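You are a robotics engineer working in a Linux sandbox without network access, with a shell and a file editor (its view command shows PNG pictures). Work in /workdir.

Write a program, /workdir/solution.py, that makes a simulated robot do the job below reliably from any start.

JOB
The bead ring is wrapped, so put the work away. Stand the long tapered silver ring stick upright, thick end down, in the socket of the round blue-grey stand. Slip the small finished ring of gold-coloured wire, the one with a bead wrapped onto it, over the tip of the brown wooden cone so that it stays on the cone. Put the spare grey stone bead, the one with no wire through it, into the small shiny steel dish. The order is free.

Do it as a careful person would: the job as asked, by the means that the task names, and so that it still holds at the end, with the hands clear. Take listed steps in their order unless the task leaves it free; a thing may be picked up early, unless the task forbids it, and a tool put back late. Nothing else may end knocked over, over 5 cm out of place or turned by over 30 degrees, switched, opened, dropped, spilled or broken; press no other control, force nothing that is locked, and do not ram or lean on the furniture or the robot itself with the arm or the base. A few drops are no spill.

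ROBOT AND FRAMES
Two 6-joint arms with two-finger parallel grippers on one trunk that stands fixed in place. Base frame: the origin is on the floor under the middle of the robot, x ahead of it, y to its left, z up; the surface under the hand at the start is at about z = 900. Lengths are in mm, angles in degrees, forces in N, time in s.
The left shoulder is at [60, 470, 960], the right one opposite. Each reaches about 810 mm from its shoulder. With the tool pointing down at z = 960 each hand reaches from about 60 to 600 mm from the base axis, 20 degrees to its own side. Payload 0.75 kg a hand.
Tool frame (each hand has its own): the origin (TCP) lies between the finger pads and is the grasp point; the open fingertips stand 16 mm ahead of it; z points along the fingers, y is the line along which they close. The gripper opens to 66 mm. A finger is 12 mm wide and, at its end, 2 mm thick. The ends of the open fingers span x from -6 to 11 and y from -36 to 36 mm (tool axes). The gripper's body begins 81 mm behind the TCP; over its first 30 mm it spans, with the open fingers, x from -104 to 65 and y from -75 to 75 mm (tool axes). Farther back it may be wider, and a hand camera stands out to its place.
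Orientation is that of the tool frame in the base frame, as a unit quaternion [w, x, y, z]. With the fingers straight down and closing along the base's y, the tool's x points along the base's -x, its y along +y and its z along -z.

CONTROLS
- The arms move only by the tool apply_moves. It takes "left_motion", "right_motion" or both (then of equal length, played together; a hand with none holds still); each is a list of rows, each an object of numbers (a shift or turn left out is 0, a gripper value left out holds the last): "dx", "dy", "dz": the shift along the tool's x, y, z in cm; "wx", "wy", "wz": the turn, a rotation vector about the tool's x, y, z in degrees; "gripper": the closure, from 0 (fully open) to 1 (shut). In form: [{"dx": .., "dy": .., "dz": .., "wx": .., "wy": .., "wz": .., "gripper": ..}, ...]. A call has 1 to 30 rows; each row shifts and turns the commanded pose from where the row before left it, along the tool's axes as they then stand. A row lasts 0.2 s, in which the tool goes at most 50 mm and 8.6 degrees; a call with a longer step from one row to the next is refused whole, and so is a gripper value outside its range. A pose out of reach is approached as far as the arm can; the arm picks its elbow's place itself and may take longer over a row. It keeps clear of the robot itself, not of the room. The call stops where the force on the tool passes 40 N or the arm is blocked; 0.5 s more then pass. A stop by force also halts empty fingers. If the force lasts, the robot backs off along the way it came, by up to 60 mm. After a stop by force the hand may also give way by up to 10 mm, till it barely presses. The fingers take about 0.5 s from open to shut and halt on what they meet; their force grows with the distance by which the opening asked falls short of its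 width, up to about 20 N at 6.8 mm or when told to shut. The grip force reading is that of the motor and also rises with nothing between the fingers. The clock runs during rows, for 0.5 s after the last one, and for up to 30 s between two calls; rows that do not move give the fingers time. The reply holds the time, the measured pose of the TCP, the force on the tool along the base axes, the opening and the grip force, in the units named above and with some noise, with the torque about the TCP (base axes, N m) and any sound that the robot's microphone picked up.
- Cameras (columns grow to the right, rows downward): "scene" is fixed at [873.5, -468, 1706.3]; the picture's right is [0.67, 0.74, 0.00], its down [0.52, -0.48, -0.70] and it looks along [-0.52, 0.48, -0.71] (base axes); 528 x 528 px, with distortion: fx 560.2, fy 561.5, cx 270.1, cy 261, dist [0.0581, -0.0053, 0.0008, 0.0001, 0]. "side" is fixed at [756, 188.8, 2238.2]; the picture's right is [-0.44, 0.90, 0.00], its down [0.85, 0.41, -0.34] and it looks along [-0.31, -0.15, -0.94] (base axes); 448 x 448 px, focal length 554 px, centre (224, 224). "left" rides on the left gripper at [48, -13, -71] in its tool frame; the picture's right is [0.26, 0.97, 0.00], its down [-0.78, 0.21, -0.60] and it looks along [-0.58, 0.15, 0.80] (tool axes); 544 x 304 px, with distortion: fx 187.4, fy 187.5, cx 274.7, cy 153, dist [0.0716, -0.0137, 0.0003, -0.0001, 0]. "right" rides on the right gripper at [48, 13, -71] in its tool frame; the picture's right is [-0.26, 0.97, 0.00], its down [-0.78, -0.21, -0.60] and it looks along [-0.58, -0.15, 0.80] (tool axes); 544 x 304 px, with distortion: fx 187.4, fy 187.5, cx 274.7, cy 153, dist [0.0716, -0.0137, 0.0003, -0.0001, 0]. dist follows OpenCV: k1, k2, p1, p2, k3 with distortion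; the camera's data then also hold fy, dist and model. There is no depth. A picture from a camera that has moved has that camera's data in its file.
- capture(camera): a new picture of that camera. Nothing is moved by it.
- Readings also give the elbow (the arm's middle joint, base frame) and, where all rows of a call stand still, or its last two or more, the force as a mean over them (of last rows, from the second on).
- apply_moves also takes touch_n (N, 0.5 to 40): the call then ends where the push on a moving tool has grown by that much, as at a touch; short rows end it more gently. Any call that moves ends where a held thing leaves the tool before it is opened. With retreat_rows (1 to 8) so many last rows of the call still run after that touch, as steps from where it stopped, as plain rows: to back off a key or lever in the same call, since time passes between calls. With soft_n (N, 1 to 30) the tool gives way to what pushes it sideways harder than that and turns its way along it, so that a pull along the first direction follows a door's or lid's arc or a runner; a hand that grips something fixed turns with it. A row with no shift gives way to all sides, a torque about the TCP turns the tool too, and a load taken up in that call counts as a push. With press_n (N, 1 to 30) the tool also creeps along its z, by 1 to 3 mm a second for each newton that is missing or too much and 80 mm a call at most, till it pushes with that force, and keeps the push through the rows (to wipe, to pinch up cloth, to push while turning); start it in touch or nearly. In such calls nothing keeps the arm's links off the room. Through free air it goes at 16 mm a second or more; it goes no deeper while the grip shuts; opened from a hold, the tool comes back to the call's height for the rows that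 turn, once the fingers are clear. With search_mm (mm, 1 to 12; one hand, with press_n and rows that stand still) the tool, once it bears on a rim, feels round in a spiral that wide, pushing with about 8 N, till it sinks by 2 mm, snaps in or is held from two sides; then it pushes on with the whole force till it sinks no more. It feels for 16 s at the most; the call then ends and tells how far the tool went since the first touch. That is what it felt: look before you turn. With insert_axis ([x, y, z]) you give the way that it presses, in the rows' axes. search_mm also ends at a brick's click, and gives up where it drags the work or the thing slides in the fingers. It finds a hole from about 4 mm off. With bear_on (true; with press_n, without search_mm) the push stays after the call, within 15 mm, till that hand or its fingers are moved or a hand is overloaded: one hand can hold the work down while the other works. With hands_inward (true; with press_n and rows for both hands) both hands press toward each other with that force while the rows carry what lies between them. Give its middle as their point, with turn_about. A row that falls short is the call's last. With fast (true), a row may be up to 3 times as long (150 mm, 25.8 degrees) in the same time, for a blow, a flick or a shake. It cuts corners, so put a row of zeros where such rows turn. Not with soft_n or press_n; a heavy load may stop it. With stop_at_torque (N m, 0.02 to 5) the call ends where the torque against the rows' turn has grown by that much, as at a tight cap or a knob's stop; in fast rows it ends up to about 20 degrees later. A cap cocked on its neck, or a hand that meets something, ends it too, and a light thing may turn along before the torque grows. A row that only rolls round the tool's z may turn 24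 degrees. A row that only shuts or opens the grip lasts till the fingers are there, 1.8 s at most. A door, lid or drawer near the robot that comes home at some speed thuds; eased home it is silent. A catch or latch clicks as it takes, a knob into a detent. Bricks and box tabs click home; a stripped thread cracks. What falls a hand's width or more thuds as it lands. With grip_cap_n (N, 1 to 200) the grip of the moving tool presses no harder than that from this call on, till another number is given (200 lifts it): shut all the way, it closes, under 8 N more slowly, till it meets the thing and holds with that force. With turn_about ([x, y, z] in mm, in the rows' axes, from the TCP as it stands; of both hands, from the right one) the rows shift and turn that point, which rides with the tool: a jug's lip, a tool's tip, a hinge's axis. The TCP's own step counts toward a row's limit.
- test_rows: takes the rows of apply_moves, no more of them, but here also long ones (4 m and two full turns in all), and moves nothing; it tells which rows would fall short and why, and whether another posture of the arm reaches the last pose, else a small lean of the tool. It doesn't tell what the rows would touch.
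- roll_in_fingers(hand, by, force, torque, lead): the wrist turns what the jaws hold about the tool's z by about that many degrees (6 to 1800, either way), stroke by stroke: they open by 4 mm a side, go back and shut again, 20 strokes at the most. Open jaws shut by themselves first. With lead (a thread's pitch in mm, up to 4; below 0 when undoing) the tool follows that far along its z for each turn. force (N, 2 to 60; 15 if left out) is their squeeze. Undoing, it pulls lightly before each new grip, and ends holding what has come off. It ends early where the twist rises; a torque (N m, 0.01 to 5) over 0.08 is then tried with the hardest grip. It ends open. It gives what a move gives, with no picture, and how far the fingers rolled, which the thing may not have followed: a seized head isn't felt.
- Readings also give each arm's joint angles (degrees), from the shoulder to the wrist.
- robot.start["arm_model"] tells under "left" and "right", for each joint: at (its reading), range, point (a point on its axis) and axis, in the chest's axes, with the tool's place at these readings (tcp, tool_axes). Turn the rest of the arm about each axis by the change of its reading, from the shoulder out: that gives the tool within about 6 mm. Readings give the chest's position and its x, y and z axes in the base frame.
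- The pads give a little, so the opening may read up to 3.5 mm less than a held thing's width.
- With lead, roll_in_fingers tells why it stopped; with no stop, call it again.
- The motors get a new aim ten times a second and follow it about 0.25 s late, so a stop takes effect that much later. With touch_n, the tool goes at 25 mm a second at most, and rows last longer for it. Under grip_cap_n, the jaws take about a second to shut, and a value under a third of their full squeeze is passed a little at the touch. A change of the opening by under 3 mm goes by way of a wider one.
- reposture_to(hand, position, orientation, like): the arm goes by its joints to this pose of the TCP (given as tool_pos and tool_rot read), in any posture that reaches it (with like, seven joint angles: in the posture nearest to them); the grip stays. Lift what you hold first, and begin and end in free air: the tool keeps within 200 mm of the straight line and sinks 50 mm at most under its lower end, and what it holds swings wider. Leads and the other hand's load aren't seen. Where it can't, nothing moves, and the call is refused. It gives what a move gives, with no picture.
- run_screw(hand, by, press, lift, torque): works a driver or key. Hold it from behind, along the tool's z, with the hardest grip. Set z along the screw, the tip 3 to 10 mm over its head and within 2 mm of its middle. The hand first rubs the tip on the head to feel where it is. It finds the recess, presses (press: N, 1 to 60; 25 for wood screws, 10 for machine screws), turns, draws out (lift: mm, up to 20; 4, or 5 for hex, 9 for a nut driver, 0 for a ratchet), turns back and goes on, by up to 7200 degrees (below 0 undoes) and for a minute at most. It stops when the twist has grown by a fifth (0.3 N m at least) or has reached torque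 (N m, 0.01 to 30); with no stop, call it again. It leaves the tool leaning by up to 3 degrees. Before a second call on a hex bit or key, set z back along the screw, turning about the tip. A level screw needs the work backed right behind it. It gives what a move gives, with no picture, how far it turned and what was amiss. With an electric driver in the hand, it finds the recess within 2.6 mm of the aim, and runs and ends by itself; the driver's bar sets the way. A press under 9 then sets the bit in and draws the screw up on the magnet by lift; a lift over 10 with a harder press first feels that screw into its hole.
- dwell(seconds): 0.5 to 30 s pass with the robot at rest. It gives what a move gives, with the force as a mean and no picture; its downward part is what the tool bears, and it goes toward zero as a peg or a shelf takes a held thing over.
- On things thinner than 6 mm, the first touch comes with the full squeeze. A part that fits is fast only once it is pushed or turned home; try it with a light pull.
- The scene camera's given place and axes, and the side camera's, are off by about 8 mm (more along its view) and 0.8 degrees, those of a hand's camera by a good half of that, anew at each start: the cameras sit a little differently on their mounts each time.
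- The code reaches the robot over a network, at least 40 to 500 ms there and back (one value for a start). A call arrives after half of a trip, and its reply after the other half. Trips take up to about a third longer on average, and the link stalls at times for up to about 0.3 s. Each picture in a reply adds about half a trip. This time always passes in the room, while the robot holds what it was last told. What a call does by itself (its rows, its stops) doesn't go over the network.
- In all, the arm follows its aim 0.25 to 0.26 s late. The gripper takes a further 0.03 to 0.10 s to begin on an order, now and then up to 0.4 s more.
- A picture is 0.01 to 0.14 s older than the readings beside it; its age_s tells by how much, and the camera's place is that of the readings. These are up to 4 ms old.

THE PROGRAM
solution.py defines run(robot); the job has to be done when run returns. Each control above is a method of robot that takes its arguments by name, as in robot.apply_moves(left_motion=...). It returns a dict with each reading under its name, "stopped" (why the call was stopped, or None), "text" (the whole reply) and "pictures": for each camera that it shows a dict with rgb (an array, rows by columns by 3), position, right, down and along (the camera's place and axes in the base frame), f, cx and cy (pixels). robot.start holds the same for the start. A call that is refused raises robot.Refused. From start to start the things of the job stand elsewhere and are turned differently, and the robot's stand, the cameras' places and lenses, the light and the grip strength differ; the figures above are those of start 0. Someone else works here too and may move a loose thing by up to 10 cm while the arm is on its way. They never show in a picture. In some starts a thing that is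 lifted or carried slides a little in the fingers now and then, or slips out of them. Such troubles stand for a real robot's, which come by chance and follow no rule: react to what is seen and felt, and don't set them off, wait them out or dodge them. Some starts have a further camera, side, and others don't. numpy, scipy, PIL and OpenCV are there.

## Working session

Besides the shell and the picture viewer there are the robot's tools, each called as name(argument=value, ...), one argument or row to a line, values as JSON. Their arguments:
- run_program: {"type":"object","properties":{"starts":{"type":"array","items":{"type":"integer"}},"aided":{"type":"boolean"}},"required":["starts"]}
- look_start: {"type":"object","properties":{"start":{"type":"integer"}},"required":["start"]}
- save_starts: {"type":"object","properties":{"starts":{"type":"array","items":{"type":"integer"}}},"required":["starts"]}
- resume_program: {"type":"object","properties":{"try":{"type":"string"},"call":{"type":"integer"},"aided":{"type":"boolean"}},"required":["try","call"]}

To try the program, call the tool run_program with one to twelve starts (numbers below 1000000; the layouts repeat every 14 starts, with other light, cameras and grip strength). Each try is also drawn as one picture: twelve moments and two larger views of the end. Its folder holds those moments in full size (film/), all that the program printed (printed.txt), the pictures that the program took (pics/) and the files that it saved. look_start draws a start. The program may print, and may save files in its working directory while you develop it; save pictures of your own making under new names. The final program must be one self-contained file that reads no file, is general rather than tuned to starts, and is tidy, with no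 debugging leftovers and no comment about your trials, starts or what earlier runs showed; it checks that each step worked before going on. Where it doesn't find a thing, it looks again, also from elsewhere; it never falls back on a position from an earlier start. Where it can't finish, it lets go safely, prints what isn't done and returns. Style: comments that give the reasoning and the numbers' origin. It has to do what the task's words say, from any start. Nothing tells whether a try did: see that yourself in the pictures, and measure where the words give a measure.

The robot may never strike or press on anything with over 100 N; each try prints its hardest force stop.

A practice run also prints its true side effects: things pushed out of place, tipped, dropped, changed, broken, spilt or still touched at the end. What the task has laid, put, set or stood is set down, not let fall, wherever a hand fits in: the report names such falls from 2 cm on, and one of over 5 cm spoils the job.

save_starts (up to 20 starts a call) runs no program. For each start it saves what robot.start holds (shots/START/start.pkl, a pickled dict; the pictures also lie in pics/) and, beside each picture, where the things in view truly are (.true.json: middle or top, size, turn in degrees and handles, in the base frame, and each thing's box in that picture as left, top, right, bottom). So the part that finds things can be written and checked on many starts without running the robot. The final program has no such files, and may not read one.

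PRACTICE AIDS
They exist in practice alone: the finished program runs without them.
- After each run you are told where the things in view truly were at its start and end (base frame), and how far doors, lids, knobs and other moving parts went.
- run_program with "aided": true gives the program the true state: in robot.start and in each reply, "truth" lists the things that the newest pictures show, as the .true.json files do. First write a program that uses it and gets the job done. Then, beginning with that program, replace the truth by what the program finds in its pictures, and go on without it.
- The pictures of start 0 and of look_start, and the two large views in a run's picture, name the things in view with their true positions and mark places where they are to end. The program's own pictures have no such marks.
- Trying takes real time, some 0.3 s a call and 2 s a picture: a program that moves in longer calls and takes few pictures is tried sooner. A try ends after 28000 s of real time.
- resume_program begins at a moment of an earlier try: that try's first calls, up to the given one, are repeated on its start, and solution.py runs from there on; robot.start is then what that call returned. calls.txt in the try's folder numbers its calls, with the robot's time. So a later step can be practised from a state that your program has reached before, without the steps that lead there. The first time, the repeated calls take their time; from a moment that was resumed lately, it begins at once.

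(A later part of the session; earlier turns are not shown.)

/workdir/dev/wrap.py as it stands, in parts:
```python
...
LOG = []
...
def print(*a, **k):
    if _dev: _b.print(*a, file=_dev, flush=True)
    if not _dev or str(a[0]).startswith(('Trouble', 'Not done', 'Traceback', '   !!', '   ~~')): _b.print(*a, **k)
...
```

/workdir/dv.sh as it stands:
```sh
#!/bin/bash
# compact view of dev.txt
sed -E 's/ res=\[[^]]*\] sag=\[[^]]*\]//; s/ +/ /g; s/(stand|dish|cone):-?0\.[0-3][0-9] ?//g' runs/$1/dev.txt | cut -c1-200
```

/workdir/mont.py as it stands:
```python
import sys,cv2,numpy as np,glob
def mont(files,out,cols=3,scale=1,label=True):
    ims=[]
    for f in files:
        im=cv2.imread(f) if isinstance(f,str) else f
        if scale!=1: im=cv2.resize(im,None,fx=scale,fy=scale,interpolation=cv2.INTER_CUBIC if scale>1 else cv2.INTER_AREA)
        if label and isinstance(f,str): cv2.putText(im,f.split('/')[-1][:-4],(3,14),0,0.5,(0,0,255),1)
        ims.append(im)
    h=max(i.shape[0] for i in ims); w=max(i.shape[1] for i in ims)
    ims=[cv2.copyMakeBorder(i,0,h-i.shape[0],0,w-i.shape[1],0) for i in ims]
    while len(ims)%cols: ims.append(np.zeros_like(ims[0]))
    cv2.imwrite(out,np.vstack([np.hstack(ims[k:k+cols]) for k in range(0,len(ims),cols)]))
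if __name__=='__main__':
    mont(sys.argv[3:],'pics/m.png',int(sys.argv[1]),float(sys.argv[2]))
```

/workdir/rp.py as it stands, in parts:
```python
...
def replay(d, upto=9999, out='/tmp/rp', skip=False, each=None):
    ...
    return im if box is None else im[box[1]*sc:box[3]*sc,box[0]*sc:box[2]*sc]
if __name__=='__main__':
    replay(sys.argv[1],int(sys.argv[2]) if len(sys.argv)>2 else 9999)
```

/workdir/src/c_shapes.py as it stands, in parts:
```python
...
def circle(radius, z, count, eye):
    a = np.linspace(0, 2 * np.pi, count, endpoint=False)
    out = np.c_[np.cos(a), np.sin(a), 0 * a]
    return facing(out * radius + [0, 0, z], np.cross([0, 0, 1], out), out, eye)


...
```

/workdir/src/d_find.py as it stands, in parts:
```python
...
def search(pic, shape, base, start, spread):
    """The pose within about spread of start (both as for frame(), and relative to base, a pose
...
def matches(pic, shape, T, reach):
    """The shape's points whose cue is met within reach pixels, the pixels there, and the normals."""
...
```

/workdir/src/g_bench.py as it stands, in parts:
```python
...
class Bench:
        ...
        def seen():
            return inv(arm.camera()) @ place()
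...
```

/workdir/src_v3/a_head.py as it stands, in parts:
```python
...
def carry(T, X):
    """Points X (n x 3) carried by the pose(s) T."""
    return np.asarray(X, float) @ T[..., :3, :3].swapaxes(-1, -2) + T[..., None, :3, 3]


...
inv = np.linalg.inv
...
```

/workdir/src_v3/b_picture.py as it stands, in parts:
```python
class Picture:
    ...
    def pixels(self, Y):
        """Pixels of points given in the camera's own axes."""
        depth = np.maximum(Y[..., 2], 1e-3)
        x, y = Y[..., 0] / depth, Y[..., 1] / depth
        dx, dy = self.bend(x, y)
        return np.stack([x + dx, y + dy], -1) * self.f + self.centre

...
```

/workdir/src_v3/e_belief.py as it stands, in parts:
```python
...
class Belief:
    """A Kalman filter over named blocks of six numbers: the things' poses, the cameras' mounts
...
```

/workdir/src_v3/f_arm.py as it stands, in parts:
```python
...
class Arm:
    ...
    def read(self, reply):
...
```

View /workdir/pics/m.png

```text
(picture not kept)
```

```bash
cd /workdir; ./dv.sh 013_start23 | awk '/GRIP \(0, 200\)/{c++} c>=2' | grep -v "park" | cut -c1-170 | head -120
```

```text
 78 r GRIP (0, 200) gap=21.8 gf=28.4 tip=[ 463.8 -157.3 907.2]
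 79 r t=219 line<lift to=[ 467. -157. 973.] err=[-0.4 -0.9 -9.9] f=[-0. -0. -6.] gap=21.8
 81 r t=229 travel<put_stick to=[ 382. -45. 1102.] err=[-2.3 -1.1 1.1] f=[ 1. 1. -5.] gap=21.8
 82 l t=235 travel<watch to=[ 383. 84. 1050.] err=[-3. 0.3 0.5] f=[ 2. -1. 1.] gap=65.9
 LOOK 83 l ('stand', 'stick') ok 1.5s stand:0.80 [m0 d0.4 n107 r0.27] raised_stick:0.81 [m3 d4.2 n81 r0.62]
 OFFSET [-7.05 -0.62 34.87] axis [12.11 -8.2 55.4 ] held [ 3.45 0.36 11.11 179.91 -1.88 -180.46] stand [366.58 -19.61 900.01]
 84 l t=242 travel<watch to=[ 305. 66. 1050.] err=[-3. -2.1 0.3] f=[ 3. -7. 1.] gap=65.9
 LOOK 85 l ('stand', 'stick') ok 2.0s stand:0.85 [m0 d0.4 n107 r0.26] cone:0.82 [m0 d0.2 n81 r0.31] raised_stick:0.77 [m5 d1.0 n108 r0.47]
 OFFSET [-7.75 -3.32 35.3 ] axis [12.22 -7.15 55.52] held [ 3.35 0.37 10.55 179.91 -2.85 -180.76] stand [366.88 -19.64 900.05]
 86 r t=246 line<put_stick to=[ 384. -44. 1080.] err=[-2.1 -0.5 4.3] f=[-1. 2. -2.] gap=21.8
 87 r t=249 line<settle to=[ 384. -44. 1080.] err=[-1.4 0.4 -0. ] f=[-1. 1. -4.] gap=21.8
 88 r t=251 line<settle to=[ 384. -44. 1080.] err=[ 1.3 -1.2 0.1] f=[ 0. -2. -5.] gap=21.8
 89 r t=253 line<settle to=[ 384. -44. 1080.] err=[-1.6 0.8 -0.2] f=[-1. 1. -4.] gap=21.8
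 LOOK 90 l ('stand', 'stick') ok 1.7s stand:0.79 [m0 d0.1 n99 r0.36] cone:0.81 [m0 d0.2 n81 r0.26] raised_stick:0.81 [m0 d0.4 n124 r0.48]
 OFFSET [-5.36 2.72 11.78] axis [13.33 -8.83 55.02] held [ 3.38 0.38 10.51 179.91 -2.85 -180.74] stand [366.96 -19.66 900.05]
 91 r t=257 line<put_stick to=[ 384. -44. 1072.] err=[ 0.8 -0.6 1.9] f=[ 2. 0. -1.] gap=21.8
 92 r t=259 line<settle to=[ 384. -44. 1072.] err=[ 0.3 -0.2 -0.6] f=[ 1. -1. -2.] gap=21.8
 LOOK 93 l ('stand', 'stick') ok 1.8s stand:0.72 [m0 d0.1 n96 r0.28] cone:0.83 [m0 d0.1 n81 r0.25] raised_stick:0.81 [m0 d0.5 n126 r0.41]
 OFFSET [-3.45 1.97 3.38] axis [13.33 -8.84 55.02] held [ 3.5 0.42 10.5 179.91 -2.84 -180.77] stand [367.02 -19.67 900.05]
 94 r t=263 line<push to=[ 384. -44. 1066.] err=[ 0. -0.1 2.5] f=[ 3. 1. -0.] gap=21.8
 95 r t=266 line<push to=[ 389. -47. 1062.] err=[-1.6 1.1 4.5] f=[-1. 2. -1.] gap=21.8
 96 r t=268 line<push to=[ 388. -47. 1057.] err=[-0.5 0.5 9.3] f=[ 1. 3. -1.] gap=21.8
 LOOK 97 l ('stand', 'stick') ok 1.8s stand:0.71 [m0 d0.1 n97 r0.29] cone:0.82 [m0 d0.2 n81 r0.29] raised_stick:0.81 [m20 d4.0 n124 r0.56]
 OFFSET [-0.73 0.05 -6.84] axis [13.37 -9.56 54.89] held [ 4.14 0.36 10.54 179.91 -3.22 -180.71] stand [366.37 -18.69 900.08]
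 98 r t=275 line<push to=[ 361. -28. 1054.] err=[ 0.4 -1.5 15.6] f=[-2. -2. 6.] gap=21.8
 LOOK 99 l ('stand', 'stick') ok 2.2s stand:0.78 [m0 d0.2 n94 r0.36] cone:0.83 [m0 d0.3 n82 r0.33] raised_stick:0.83 [NO d0.0 n41 r0.99] [m2 d1.9 n113 r0.41]
 OFFSET [ 0.87 -1.84 -1.81] axis [ 0.04 0.36 57.3 ] held [ 2.59 0.47 10.53 179.91 -6.48 -180.46] stand [366.32 -18.84 900.08]
100 r t=282 line<push to=[ 361. -28. 1020.] err=[ 1.2 -2.6 49.4] f=[-0. -4. 22.] gap=21.8
 LOOK 101 l ('stand', 'stick') ok 1.9s stand:0.77 [m0 d0.2 n96 r0.31] cone:0.82 [m0 d0.1 n81 r0.32] raised_stick:0.78 [m12 d6.4 n50 r0.86]
 OFFSET [ 5.9 7.56 -6.57] axis [-2.85 -4.77 57.03] held [ 3.8 0.59 10.37 179.91 -7.03 -180.48] stand [366.36 -19.07 900.1 ]
102 r t=290 line<push to=[ 361. -28. 1015.] err=[ 0.3 -2.2 49.5] f=[-1. -4. 18.] gap=21.8
 LOOK 103 l ('stand', 'stick') ok 1.8s stand:0.77 [m0 d0.2 n94 r0.29] cone:0.82 [m0 d0.2 n81 r0.30] raised_stick:0.81 [m0 d0.4 n45 r0.74]
 OFFSET [ 8.12 9.38 -5.68] axis [-4.11 -5.82 56.85] held [ 3.56 0.63 10.45 179.91 -7.1 -180.5 ] stand [366.44 -19.24 900.12]
104 r t=298 line<push to=[ 361. -29. 1009.] err=[ 0.9 -2.9 55.4] f=[-5. -6. 25.] gap=21.8
 LOOK 105 l ('stand', 'stick') ok 1.6s stand:0.71 [m0 d0.1 n95 r0.27] cone:0.82 [m0 d0.1 n82 r0.31] raised_stick:0.80 [m2 d0.6 n46 r0.85]
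 OFFSET [ 8.43 9.87 -5.36] axis [-3.98 -6.7 56.77] held [ 3.17 0.63 10.53 179.91 -7.13 -180.47] stand [366.54 -19.23 900.13]
Trouble: the stick does not reach the floor of the socket
106 r t=302 recover<attempt to=[ 362. -32. 1064.] err=[-0.3 0.6 0.3] f=[-2. -1. -2.] gap=21.8
107 l t=304 line<recover to=[ 282. 91. 1091.] err=[-1.3 1. 0.4] f=[ 3. -4. 0.] gap=65.9
108 r t=306 line<recover to=[ 362. -31. 1081.] err=[ 0.9 1.1 -6.1] f=[ 2. 2. -5.] gap=21.8
110 r t=314 travel<put_stick to=[ 384. -44. 1105.] err=[ 0.8 0. -3.6] f=[ 1. 0. -8.] gap=21.8
111 l t=319 travel<watch to=[ 383. 84. 1050.] err=[-2.3 -0.8 0.4] f=[-8. 6. -5.] gap=65.9
 LOOK 112 l ('stand', 'stick') ok 1.2s stand:0.80 [m0 d0.7 n107 r0.25] raised_stick:0.83 [m26 d1.1 n69 r0.75]
 OFFSET [-6.53 6.43 37.7 ] axis [ 15.31 -11.11 54.09] held [ 3.74 0.58 10.38 179.91 -7.08 -179.14] stand [366.09 -19.14 900.12]
113 l t=326 travel<watch to=[ 305. 66. 1050.] err=[-0.7 -2.7 -1. ] f=[ 4. -7. 3.] gap=65.9
 LOOK 114 l ('stand', 'stick') ok 1.8s stand:0.83 [m0 d0.8 n107 r0.25] cone:0.83 [m0 d0.2 n81 r0.32] raised_stick:0.73 [m6 d2.8 n54 r0.77]
 OFFSET [-6.4 5.16 40. ] axis [ 15.16 -11.63 54.02] held [ 4.1 0.27 9.65 179.91 -6.94 -178.96] stand [366.6 -19.34 900.13]
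115 r t=331 line<put_stick to=[ 384. -43. 1080.] err=[-1.3 -0.2 7.5] f=[ 1. 3. -0.] gap=21.8
116 r t=333 line<settle to=[ 384. -43. 1081.] err=[-0.5 0.5 1.6] f=[ 2. 2. -1.] gap=21.8
117 r t=335 line<settle to=[ 384. -43. 1081.] err=[ 1.2 -0.6 0.9] f=[ 0. 0. -0.] gap=21.8
118 r t=337 line<settle to=[ 384. -43. 1081.] err=[0.1 0.3 1.1] f=[ 0. 0. -2.] gap=21.8
 LOOK 119 l ('stand', 'stick') ok 2.0s stand:0.83 [m0 d0.2 n106 r0.30] cone:0.81 [m0 d0.4 n82 r0.36] raised_stick:0.76 [m0 d0.3 n63 r0.81]
 OFFSET [-3.28 2.25 12.92] axis [13.15 -8.89 55.06] held [ 4.11 0.3 9.59 179.91 -6.99 -178.99] stand [366.61 -19.35 900.13]
120 r t=341 line<put_stick to=[ 384. -43. 1073.] err=[-0.3 0.3 -0.7] f=[ 1. 0. -4.] gap=21.8
 LOOK 121 l ('stand', 'stick') ok 1.7s stand:0.76 [m0 d0.1 n98 r0.30] cone:0.83 [m0 d0.1 n83 r0.35] raised_stick:0.75 [m1 d1.0 n56 r0.76]
 OFFSET [-3.16 2.3 4.22] axis [12.98 -8.93 55.09] held [ 3.94 0.33 9.6 179.91 -6.97 -179.01] stand [366.63 -19.37 900.13]
122 r t=346 line<push to=[ 384. -43. 1065.] err=[ 0.8 -1. 5.1] f=[ 1. 1. -3.] gap=21.8
123 r t=348 line<push to=[ 389. -46. 1061.] err=[-2.7 1.3 8.9] f=[-2. 0. -2.] gap=21.8
124 r t=351 line<push to=[ 388. -46. 1056.] err=[-1.6 -0.1 13.5] f=[0. 4. 4.] gap=21.9
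 LOOK 125 l ('stand', 'stick') ok 1.9s stand:0.80 [m0 d0.4 n98 r0.28] cone:0.80 [m0 d0.4 n81 r0.32] raised_stick:0.77 [m17 d6.3 n62 r0.84]
 OFFSET [-0.56 1.72 -4.16] axis [13.31 -9.91 54.85] held [ 4.85 0.23 9.55 179.91 -7.21 -179.04] stand [365.8 -18.98 900.14]
126 r t=358 line<push to=[ 360. -27. 1054.] err=[ 0.6 -1.7 13.7] f=[ 2. -1. 1.] gap=21.8
 LOOK 127 l ('stand', 'stick') ok 1.6s stand:0.76 [m0 d0.2 n97 r0.28] cone:0.80 [m0 d0.1 n80 r0.31] raised_stick:0.63 [m2 d3.7 n53 r0.78]
 OFFSET [ 4.49 2.42 -1.78] axis [-2.05 -2.14 57.22] held [ 4.3 0.15 9.66 179.91 -7.18 -179.08] stand [366.04 -19.12 900.14]
128 r t=364 line<push to=[ 360. -27. 1021.] err=[ 0.6 -3.5 48.9] f=[-0. -3. 17.] gap=21.8
 LOOK 129 l ('stand', 'stick') ok 1.7s stand:0.77 [m0 d0.4 n98 r0.24] cone:0.81 [m0 d0.3 n81 r0.28] raised_stick:0.59 [m0 d0.2 n50 r0.80]
 OFFSET [ 7.91 7.37 -1.46] axis [-3.86 -5.56 56.9 ] held [ 4.24 0.16 9.66 179.91 -7.2 -179.1 ] stand [366.32 -19.23 900.15]
130 r t=372 line<push to=[ 361. -28. 1015.] err=[ 0.1 -4. 54.4] f=[-0. -4. 23.] gap=21.8
 LOOK 131 l ('stand', 'stick') ok 1.8s stand:0.77 [m0 d0.1 n98 r0.26] cone:0.81 [m0 d0.2 n81 r0.27] raised_stick:0.63 [m1 d0.6 n47 r0.85]
 OFFSET [ 8.51 7.35 -0.96] axis [-4.22 -6.01 56.83] held [ 4.1 0.18 9.72 179.91 -7.23 -179.14] stand [366.22 -19.15 900.15]
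132 r t=380 line<push to=[ 361. -28. 1009.] err=[-0.1 -4.6 60.6] f=[-2. -8. 30.] gap=21.8
 LOOK 133 l ('stand', 'stick') ok 1.8s stand:0.75 [m0 d0.1 n97 r0.25] cone:0.82 [m0 d0.1 n81 r0.27] raised_stick:0.61 [m1 d0.3 n44 r0.84]
 OFFSET [ 9.21 8.71 -0.91] axis [-4.66 -6.59 56.73] held [ 4.14 0.2 9.71 179.91 -7.23 -179.16] stand [366.16 -19.42 900.16]
Trouble: the stick does not reach the floor of the socket
134 r t=384 recover<attempt to=[ 361. -32. 1069.] err=[0.1 0.4 0.2] f=[ 1. 3. -3.] gap=21.8
135 l t=387 line<recover to=[ 284. 91. 1090.] err=[-1.5 0.2 -0.2] f=[ 2. -2. -2.] gap=65.9
136 r t=389 line<recover to=[ 361. -31. 1080.] err=[ 0.4 0.7 -5.5] f=[ 1. 3. -5.] gap=21.8
138 r t=396 travel<put_stick to=[ 383. -43. 1103.] err=[-1. 0.1 -2.5] f=[ 0. 2. -4.] gap=21.8
139 l t=402 travel<watch to=[ 383. 84. 1050.] err=[-3. -2.2 0.2] f=[-4. 3. -2.] gap=65.9
 LOOK 140 l ('stand', 'stick') ok 1.4s stand:0.80 [m0 d0.7 n107 r0.25] raised_stick:0.86 [m24 d1.3 n58 r0.85]
 OFFSET [-8.4 4.35 33.81] axis [ 15.32 -10.16 54.27] held [ 5.01 0.08 9.5 179.91 -7.28 -178.48] stand [366.03 -19.4 900.15]
141 l t=409 travel<watch to=[ 305. 66. 1050.] err=[-1.1 -2.1 0. ] f=[ 5. -8. 2.] gap=65.9
 LOOK 142 l ('stand', 'stick') ok 1.6s stand:0.82 [m0 d0.7 n107 r0.27] cone:0.82 [m0 d0.6 n81 r0.25] raised_stick:0.60 [m11 d2.9 n35 r0.81]
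 OFFSET [-8.72 2.25 36.13] axis [ 14.94 -10.22 54.37] held [ 5.36 0.02 8.93 179.91 -7.32 -178.47] stand [366.36 -19.22 900.19]
143 r t=413 line<put_stick to=[ 384. -42. 1082.] err=[-1.1 -0.6 6.1] f=[-3. -1. -3.] gap=21.8
144 r t=415 line<settle to=[ 384. -43. 1082.] err=[ 1. -0.9 0.6] f=[-1. -0. -3.] gap=21.8
145 r t=417 line<settle to=[ 384. -43. 1082.] err=[-0.1 0.1 0.8] f=[-1. -1. -1.] gap=21.8
 LOOK 146 l ('stand', 'stick') ok 2.1s stand:0.84 [m0 d0.1 n107 r0.27] cone:0.83 [m0 d0.2 n81 r0.31] raised_stick:0.57 [m2 d1.4 n37 r0.82]
 OFFSET [-3.26 1.92 14.03] axis [12.98 -9.05 55.07] held [ 5.2 0.03 8.86 179.91 -7.29 -178.47] stand [366.41 -19.27 900.19]
147 r t=422 line<put_stick to=[ 384. -43. 1074.] err=[-0.1 0.2 0.2] f=[-0. -1. -3.] gap=21.8
 LOOK 148 l ('stand', 'stick') ok 2.0s stand:0.82 [m0 d0.3 n107 r0.31] cone:0.81 [m0 d0.1 n81 r0.26] raised_stick:0.58 [m1 d0.4 n41 r0.89]
 OFFSET [-1.96 1.75 4.01] axis [12.55 -8.74 55.22] held [ 5.16 0.03 8.83 179.91 -7.28 -178.49] stand [366.46 -19.31 900.19]
149 r t=426 line<push to=[ 384. -43. 1067.] err=[0.4 0.1 3.8] f=[ 3. 4. -2.] gap=21.8
150 r t=429 line<push to=[ 389. -46. 1063.] err=[-2.5 1.2 7.5] f=[-1. 0. 0.] gap=21.8
151 r t=432 line<push to=[ 388. -45. 1058.] err=[-0.5 -0.1 12.4] f=[ 1. 2. -1.] gap=21.8
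 LOOK 152 l ('stand', 'stick') ok 1.9s stand:0.80 [m0 d0.1 n105 r0.31] cone:0.81 [m0 d0.2 n80 r0.29] raised_stick:0.57 [m0 d0.7 n42 r0.81]
 OFFSET [0.73 3.46 0.79] axis [ 12.51 -10.59 54.91] held [ 5.23 0.06 8.85 179.91 -7.29 -178.49] stand [366.76 -19.52 900.2 ]
Trouble: the stick has not gone into the socket
153 r t=436 recover<attempt to=[ 387. -45. 1070.] err=[ 0. -0.1 0.7] f=[ 1. 3. -2.] gap=21.8
154 l t=438 line<recover to=[ 284. 91. 1089.] err=[-1. 0.4 -0.4] f=[ 4. -5. 3.] gap=65.9
155 r t=440 line<recover to=[ 387. -45. 1080.] err=[ 0. 0.2 -4. ] f=[-0. 1. -4.] gap=21.8
158 r t=456 travel<put_back to=[ 468. -157. 962.] err=[1.7 3.5 3.5] f=[7. 7. 2.] gap=21.7
159 r t=459 line<put_back to=[ 467. -157. 924.] err=[2.2 0.6 1.6] f=[2. 2. 0.] gap=21.7
160 r GRIP (41.7,) gap=41.7 gf=0.0 tip=[ 466. -156.5 908.8]
161 r t=463 line<let_go to=[ 469. -157. 965.] err=[ 1. 0.8 -3.4] f=[-10. -7. -7.] gap=41.7
163 l t=472 travel<inspect to=[ 454. 105. 1030.] err=[-1.8 -2.8 -0.6] f=[ 8. -7. 4.] gap=65.9
 LOOK 164 l ('cone',) ok 0.7s stand:0.64 [m1 d1.6 n50 r0.26] cone:0.77 [m0 d0.7 n68 r0.29]
165 l t=477 travel<inspect to=[ 346. 13. 1031.] err=[-1.1 -1.9 -7.2] f=[ 5. -9. 0.] gap=65.9
 LOOK 166 l ('stand',) ok 1.1s stand:0.80 [m0 d0.8 n90 r0.20] cone:0.81 [m0 d0.7 n82 r0.26]
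168 r t=489 travel<inspect to=[ 352. -41. 1030.] err=[-0.3 1. 1. ] f=[-2. -5. -4.] gap=65.7
 LOOK 169 r ('stand',) ok 1.3s stand:0.74 [m1 d2.1 n87 r0.52] cone:0.87 [m1 d1.4 n83 r0.28]
170 r t=493 travel<inspect to=[ 382. -166. 1031.] err=[-0.2 2.1 -1.7] f=[ 2. 2. -1.] gap=65.7
 LOOK 171 r ('stick',) ok 2.4s cone:0.49 [m0 d0.8 n40 r0.37] lying_stick:0.81 [m1 d3.0 n81 r0.63]
172 r t=500 travel<inspect to=[ 302. -339. 1030.] err=[-0.7 0.3 1.2] f=[ 1. 1. -3.] gap=65.7
 LOOK 173 r ('dish',) ok 1.5s stand:0.44 dish:0.90 [m0 d0.2 n72 r0.25]
174 r t=506 travel<inspect to=[ 351. -41. 1030.] err=[-0.3 -0.9 0.3] f=[-12. -16. -10.] gap=65.7
 LOOK 175 r ('stand',) ok 1.0s stand:0.74 [m1 d1.5 n86 r0.45] cone:0.89 [m0 d0.9 n81 r0.25]
176 r t=510 travel<inspect to=[ 385. -168. 1031.] err=[-0.1 1. -3.7] f=[ 2. 2. -3.] gap=65.7
 LOOK 177 r ('stick',) ok 2.3s lying_stick:0.85 [m1 d1.8 n83 r0.66]
178 r t=516 travel<approach to=[ 469. -155. 955.] err=[-0.2 0.5 2.1] f=[-5. -3. -2.] gap=49.6
```

```bash
cd /workdir; cat > co.py <<'E'
import sys,cv2,numpy as np
from mont import mont
# co.py run scale x0 y0 x1 y1 calls...   crops of the overlays (picture pixels)
sc=float(sys.argv[2])/2; x0,y0,x1,y1=[2*int(a) for a in sys.argv[3:7]]
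ims=[]
for i in map(int,sys.argv[7:]):
    im=cv2.resize(cv2.imread(f'/workdir/runs/{sys.argv[1]}/o{i:03d}.jpg')[y0:y1,x0:x1],None,fx=sc,fy=sc,interpolation=cv2.INTER_CUBIC); cv2.putText(im,str(i),(3,14),0,0.5,(0,0,255),1); ims.append(im)
mont(ims,'pics/m.png',max(1,int(1600//ims[0].shape[1])))
E
python3 co.py 013_start23 2.5 170 20 380 304 93 97 99 101 105 125
```

```text
(no output)
```

View /workdir/pics/m.png

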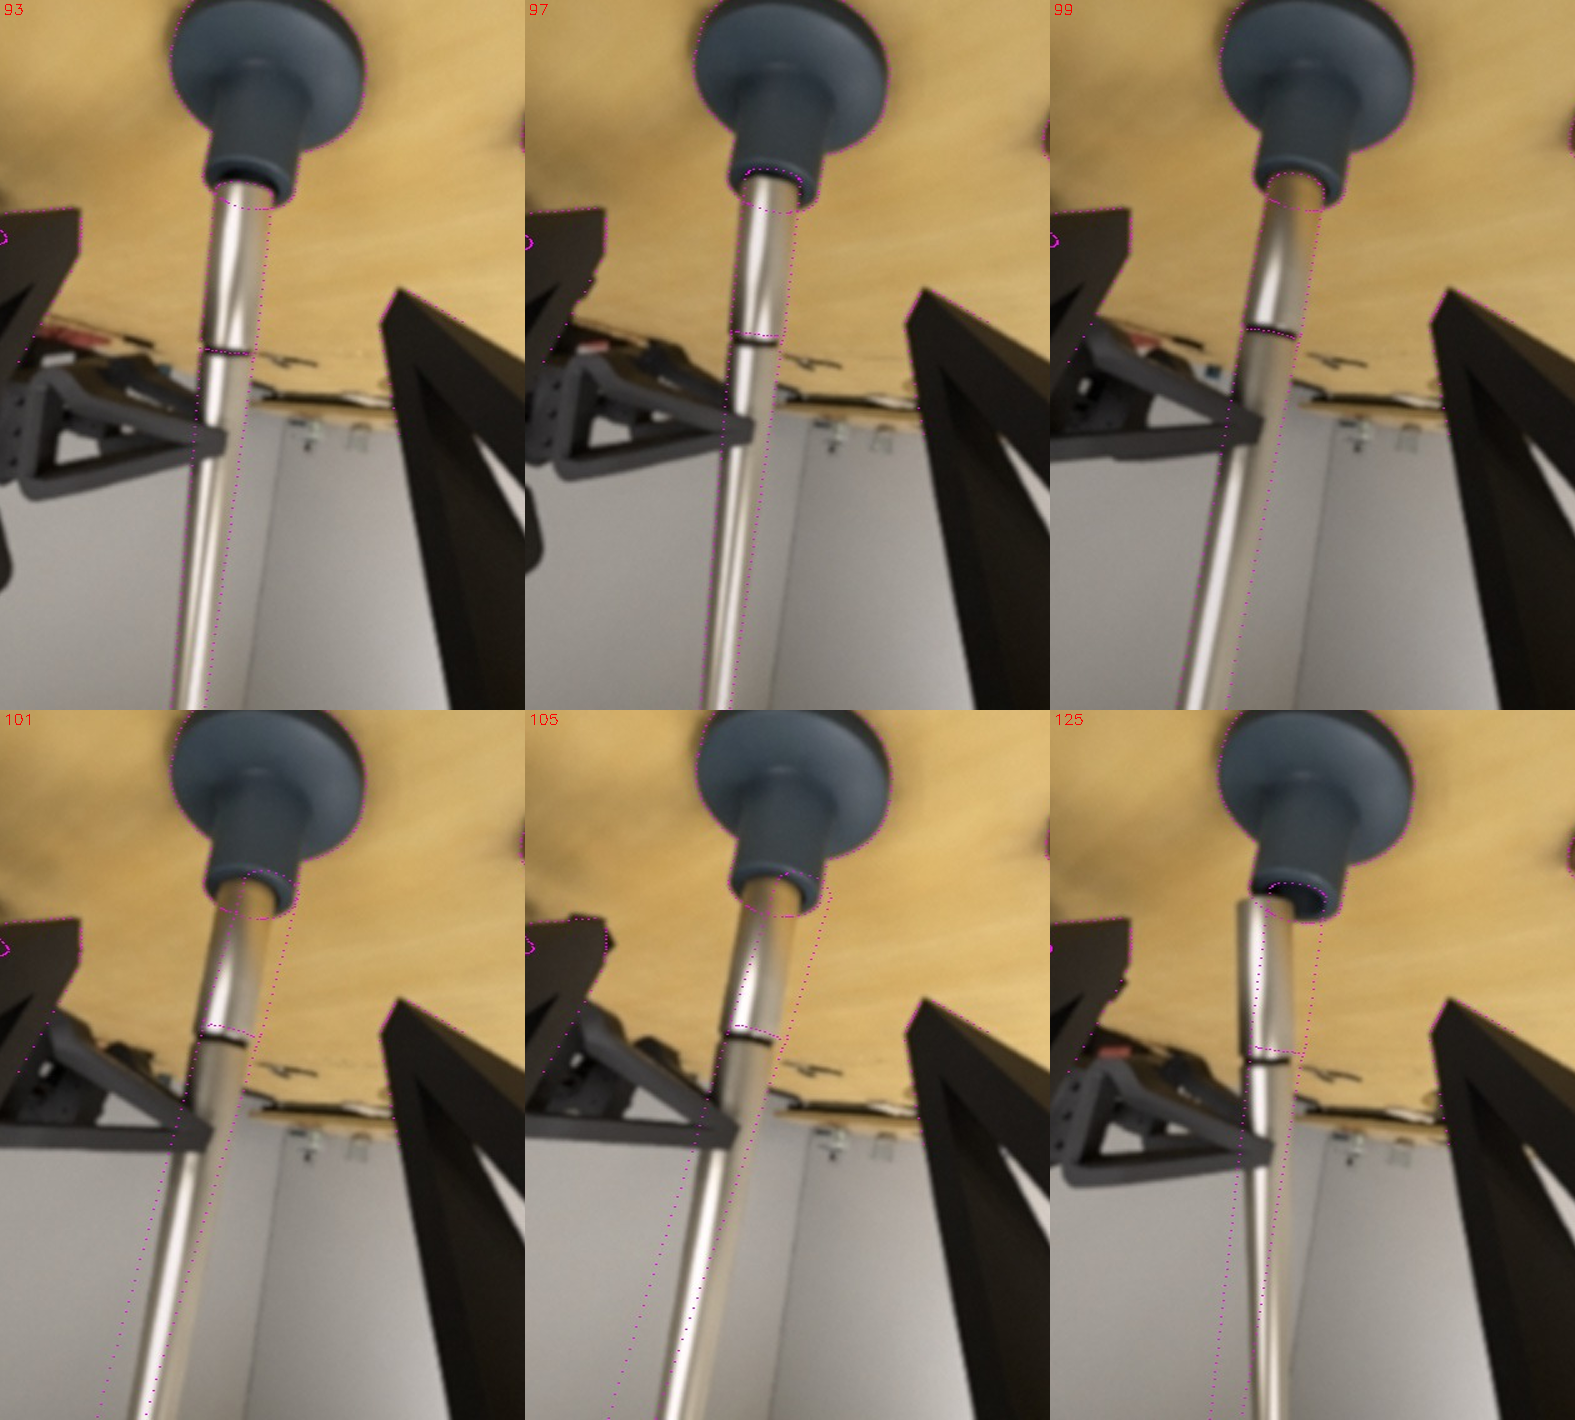

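```bash
cd /workdir; cat > t22.py <<'E'
# statistics of fits: score, points at the start and end, distance
import re,glob,numpy as np,collections
S=collections.defaultdict(list)
for f in glob.glob('runs/01[23]_start*/dev.txt'):
    for l in open(f):
        if 'LOOK' not in l: continue
        names=re.search(r'\((.*?)\)',l)[1]
        for m in re.finditer(r'(\w+):(\d\.\d+) \[m(\d+) d([\d.]+) n(\d+) r([\d.]+)\]',l):
            n=m[1]; S[n,n.replace('lying_','').replace('raised_','') in names].append((float(m[2]),int(m[3]),float(m[4]),int(m[5]),float(m[6]),f[5:16],l.split()[1]))
for k,v in sorted(S.items()):
    a=np.array([x[:5] for x in v]); print(k,len(v),'score',np.percentile(a[:,0],[0,5,50]).round(2),'m',np.percentile(a[:,1],[50,95,99,100]).round(0),'r',np.percentile(a[:,4],[50,95,100]).round(2))
    print('    ',[x for x in v if x[1]>=9][:14])
E
python3 t22.py | cut -c1-900
```

```text
('bead', True) 50 score [0.53 0.54 0.84] m [ 0.  4. 13. 14.] r [0.22 0.36 0.62]
     [(0.94, 12, 4.1, 40, 0.3, '013_start16', '41'), (0.85, 14, 2.6, 40, 0.28, '013_start16', '46')]
('cone', False) 245 score [0.28 0.5  0.82] m [ 0.  2.  5. 17.] r [0.29 0.37 0.55]
     [(0.95, 17, 2.3, 87, 0.36, '013_start17', '8')]
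('cone', True) 104 score [0.29 0.57 0.74] m [0. 2. 2. 2.] r [0.29 0.42 0.53]
     []
('dish', False) 28 score [0.46 0.48 0.71] m [ 0. 16. 22. 24.] r [0.29 0.5  0.59]
     [(0.52, 24, 11.4, 34, 0.59, '013_start16', '16'), (0.54, 17, 6.5, 33, 0.35, '013_start16', '20'), (0.93, 14, 7.0, 38, 0.23, '012_start11', '160')]
('dish', True) 60 score [0.49 0.51 0.68] m [0. 2. 2. 2.] r [0.27 0.37 0.51]
     []
('fing', False) 36 score [0.62 0.66 0.97] m [ 3.  8. 11. 12.] r [0.32 0.42 0.57]
     [(0.96, 12, 9.9, 60, 0.38, '013_start14', '8'), (0.99, 10, 7.9, 60, 0.35, '013_start21', '8')]
('lying_stick', True) 115 score [0.52 0.57 0.84] m [ 1.  3.  5. 16.] r [0.65 0.76 0.79]
     [(0.6, 16, 4.3, 49, 0.36, '013_start14', '82')]
('raised_stick', True) 141 score [0.57 0.63 0.81] m [ 2. 17. 23. 26.] r [0.52 0.82 0.89]
     [(0.85, 13, 1.6, 143, 0.63, '013_start15', '190'), (0.81, 20, 4.0, 124, 0.56, '013_start23', '97'), (0.78, 12, 6.4, 50, 0.86, '013_start23', '101'), (0.83, 26, 1.1, 69, 0.75, '013_start23', '112'), (0.77, 17, 6.3, 62, 0.84, '013_start23', '125'), (0.86, 24, 1.3, 58, 0.85, '013_start23', '140'), (0.6, 11, 2.9, 35, 0.81, '013_start23', '142'), (0.8, 12, 2.8, 126, 0.5, '013_start23', '205'), (0.71, 9, 1.0, 102, 0.45, '013_start23', '207'), (0.66, 14, 3.1, 97, 0.6, '013_start23', '209'), (0.83, 13, 1.5, 116, 0.68, '013_start18', '94'), (0.82, 14, 2.0, 132, 0.54, '013_start18', '98'), (0.83, 17, 1.7, 141, 0.65, '013_start18', '102'), (0.79, 11, 1.7, 125, 0.46, '013_start18', '104')]
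('ring', False) 50 score [0.48 0.49 0.72] m [1. 2. 3. 3.] r [0.48 0.63 0.7 ]
     []
('ring', True) 85 score [0.45 0.48 0.65] m [ 0.  2.  6. 14.] r [0.58 0.74 0.79]
     [(0.48, 14, 8.8, 14, 0.63, '013_start22', '46')]
('socket', False) 12 score [0.72 0.73 0.89] m [1. 3. 4. 4.] r [0.24 0.3  0.31]
     []
('stand', False) 94 score [0.16 0.32 0.57] m [0. 2. 4. 8.] r [0.26 0.47 0.68]
     []
('stand', True) 227 score [0.03 0.67 0.78] m [0. 2. 5. 8.] r [0.25 0.4  0.96]
     []
```

```bash
cd /workdir; ls runs/013_start22 | tr '\n' ' '; ./dv.sh 013_start22 | tail -22 | cut -c1-170; cat runs/013_start22/printed.txt | tail; tail -3 runs/013_start22/calls.txt | cut -c1-300; cat > t23.py <<'E'
exec(open('rp.py').read().split("if __name__")[0])
ims=[]
f0=Belief.fit
def fit(self,pic,shape,seen,T):
    if shape is dish_shape and len(LOG)-1 in (14,16,20):
        im=cv2.resize(np.ascontiguousarray(list(LOG[-1][2]['pictures'].values())[0]['rgb'][...,::-1]),None,fx=3,fy=3,interpolation=cv2.INTER_CUBIC)
        def dots(T,c):
            for u in pic.pixels(carry(T,shape(inv(T)[:3,3])[0][0])): cv2.circle(im,tuple(((u+.5)*3-.5).round().astype(int)),1,c,-1)
        dots(seen(),(255,0,0)); dots(T,(0,255,0))
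        for u in matches(pic,shape,T,3)[1]: cv2.circle(im,tuple(((u+.5)*3-.5).round().astype(int)),3,(0,255,255),1)
        ok=f0(self,pic,shape,seen,T); dots(seen(),(0,0,255)); ims.append(im[300:850,:750] if len(LOG)>15 else im[:550,300:1050]); return ok
    return f0(self,pic,shape,seen,T)
Belief.fit=fit
replay('013_start16',20); mont(ims,'pics/m.png',2)
E
timeout 200 python3 t23.py | tail -4
```

```text
dev.txt o003.jpg o005.jpg o008.jpg o010.jpg o012.jpg o014.jpg o016.jpg o020.jpg o024.jpg o026.jpg o030.jpg o032.jpg o037.jpg o039.jpg o041.jpg o046.jpg o048.jpg o050.jpg o055.jpg o057.jpg o059.jpg o064.jpg o066.jpg o068.jpg o073.jpg o075.jpg o077.jpg o082.jpg o084.jpg o086.jpg o091.jpg o095.jpg o097.jpg o099.jpg o102.jpg o104.jpg o106.jpg o108.jpg o113.jpg o116.jpg o119.jpg o124.jpg o127.jpg o130.jpg o135.jpg o138.jpg o141.jpg o146.jpg o149.jpg o152.jpg o157.jpg o160.jpg o163.jpg o168.jpg o171.jpg o174.jpg o179.jpg o183.jpg o185.jpg o187.jpg o190.jpg o192.jpg o194.jpg o196.jpg o201.jpg o204.jpg o207.jpg o212.jpg o215.jpg o218.jpg o223.jpg o226.jpg o229.jpg o234.jpg o237.jpg o240.jpg o245.jpg o248.jpg o251.jpg o256.jpg o259.jpg o262.jpg o267.jpg o271.jpg o273.jpg o275.jpg o278.jpg o280.jpg o282.jpg o284.jpg o289.jpg o291.jpg o293.jpg o298.jpg o300.jpg o302.jpg o307.jpg o310.jpg o313.jpg o318.jpg o321.jpg o324.jpg o329.jpg o332.jpg o335.jpg o340.jpg pics printed.txt solution.py  LOOK 307 r ('ring',) ok 1.8s ring:0.56 [m0 d0.9 n29 r0.78]
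309 r t=877 travel<approach to=[ 296. -631. 951.] err=[ 2.4 1.8 -3.4] f=[ 3. -1. -1.] gap=65.9
 LOOK 310 r ('ring',) MISS 0.7s ring:-0.18
312 r t=887 travel<inspect to=[ 304. -631. 1030.] err=[-2.5 -0.9 -2.9] f=[ 0. -0. -0.] gap=65.9
 LOOK 313 r ('ring',) MISS 0.5s ring:-0.22
314 r t=891 travel<park to=[ 300. -470. 1150.] err=[-4.7 -1.4 2.6] f=[-4. -1. -6.] gap=65.9
317 r t=898 travel<inspect to=[ 275. -522. 1030.] err=[2.3 0.7 2.4] f=[ 1. -0. 1.] gap=65.9
 LOOK 318 r ('ring',) ok 1.9s ring:0.56 [m1 d1.9 n29 r0.72]
320 r t=909 travel<approach to=[ 297. -630. 951.] err=[ 2.8 0.6 -3.2] f=[ 6. -2. 0.] gap=65.9
 LOOK 321 r ('ring',) MISS 0.8s ring:-0.18
323 r t=918 travel<inspect to=[ 304. -631. 1030.] err=[-2.1 -0.3 -1.8] f=[-2. 2. -5.] gap=65.9
 LOOK 324 r ('ring',) MISS 0.4s ring:-0.22
325 r t=922 travel<park to=[ 300. -470. 1150.] err=[-5.1 -2.8 1.4] f=[-4. -2. -5.] gap=65.9
328 r t=929 travel<inspect to=[ 275. -522. 1030.] err=[2.5 0.5 2.2] f=[ 1. -0. 2.] gap=65.9
 LOOK 329 r ('ring',) ok 1.2s ring:0.57 [m0 d0.5 n29 r0.79]
331 r t=939 travel<approach to=[ 296. -631. 951.] err=[ 3. 1.3 -3.1] f=[ 1. -3. -1.] gap=65.9
 LOOK 332 r ('ring',) MISS 0.5s ring:-0.18
334 r t=948 travel<inspect to=[ 304. -630. 1030.] err=[-1.5 -0.6 -2.2] f=[-3. 4. -4.] gap=65.9
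 LOOK 335 r ('ring',) MISS 0.4s ring:-0.22
336 r t=953 travel<park to=[ 300. -470. 1150.] err=[-3.8 -1.2 0.9] f=[ 1. 1. -1.] gap=65.9
339 r t=959 travel<inspect to=[ 275. -522. 1030.] err=[ 1.6 -1.3 2.2] f=[ 2. -1. -1.] gap=65.9
 LOOK 340 r ('ring',) ok 1.6s ring:0.56 [m0 d1.6 n29 r0.74]
Trouble: the ring does not stay in one place
Trouble: the ring does not stay in one place
Trouble: the ring does not stay in one place
  LOOK 12 r ('dish',) ok 1.3s dish:0.90 dish:0.23 dish:0.32 dish:0.25 stand:0.48 [m0 d0.5 n72 r0.25]
  LOOK 14 r ('bead',) ok 1.0s bead*:0.95 ring*:0.48 [m0 d0.1 n40 r0.14]
  LOOK 16 r ('bead',) ok 0.9s dish:0.52 [m24 d11.4 n34 r0.59] bead:0.93 [m4 d5.1 n40 r0.62]
  LOOK 20 r ('bead',) ok 1.1s dish:0.54 [m17 d6.5 n33 r0.35] bead:0.86 [NO d0.0 n2 r1.08] [m0 d5.3 n40 r0.28]tail: cannot open 'runs/013_start22/calls.txt' for reading: No such file or directory
```

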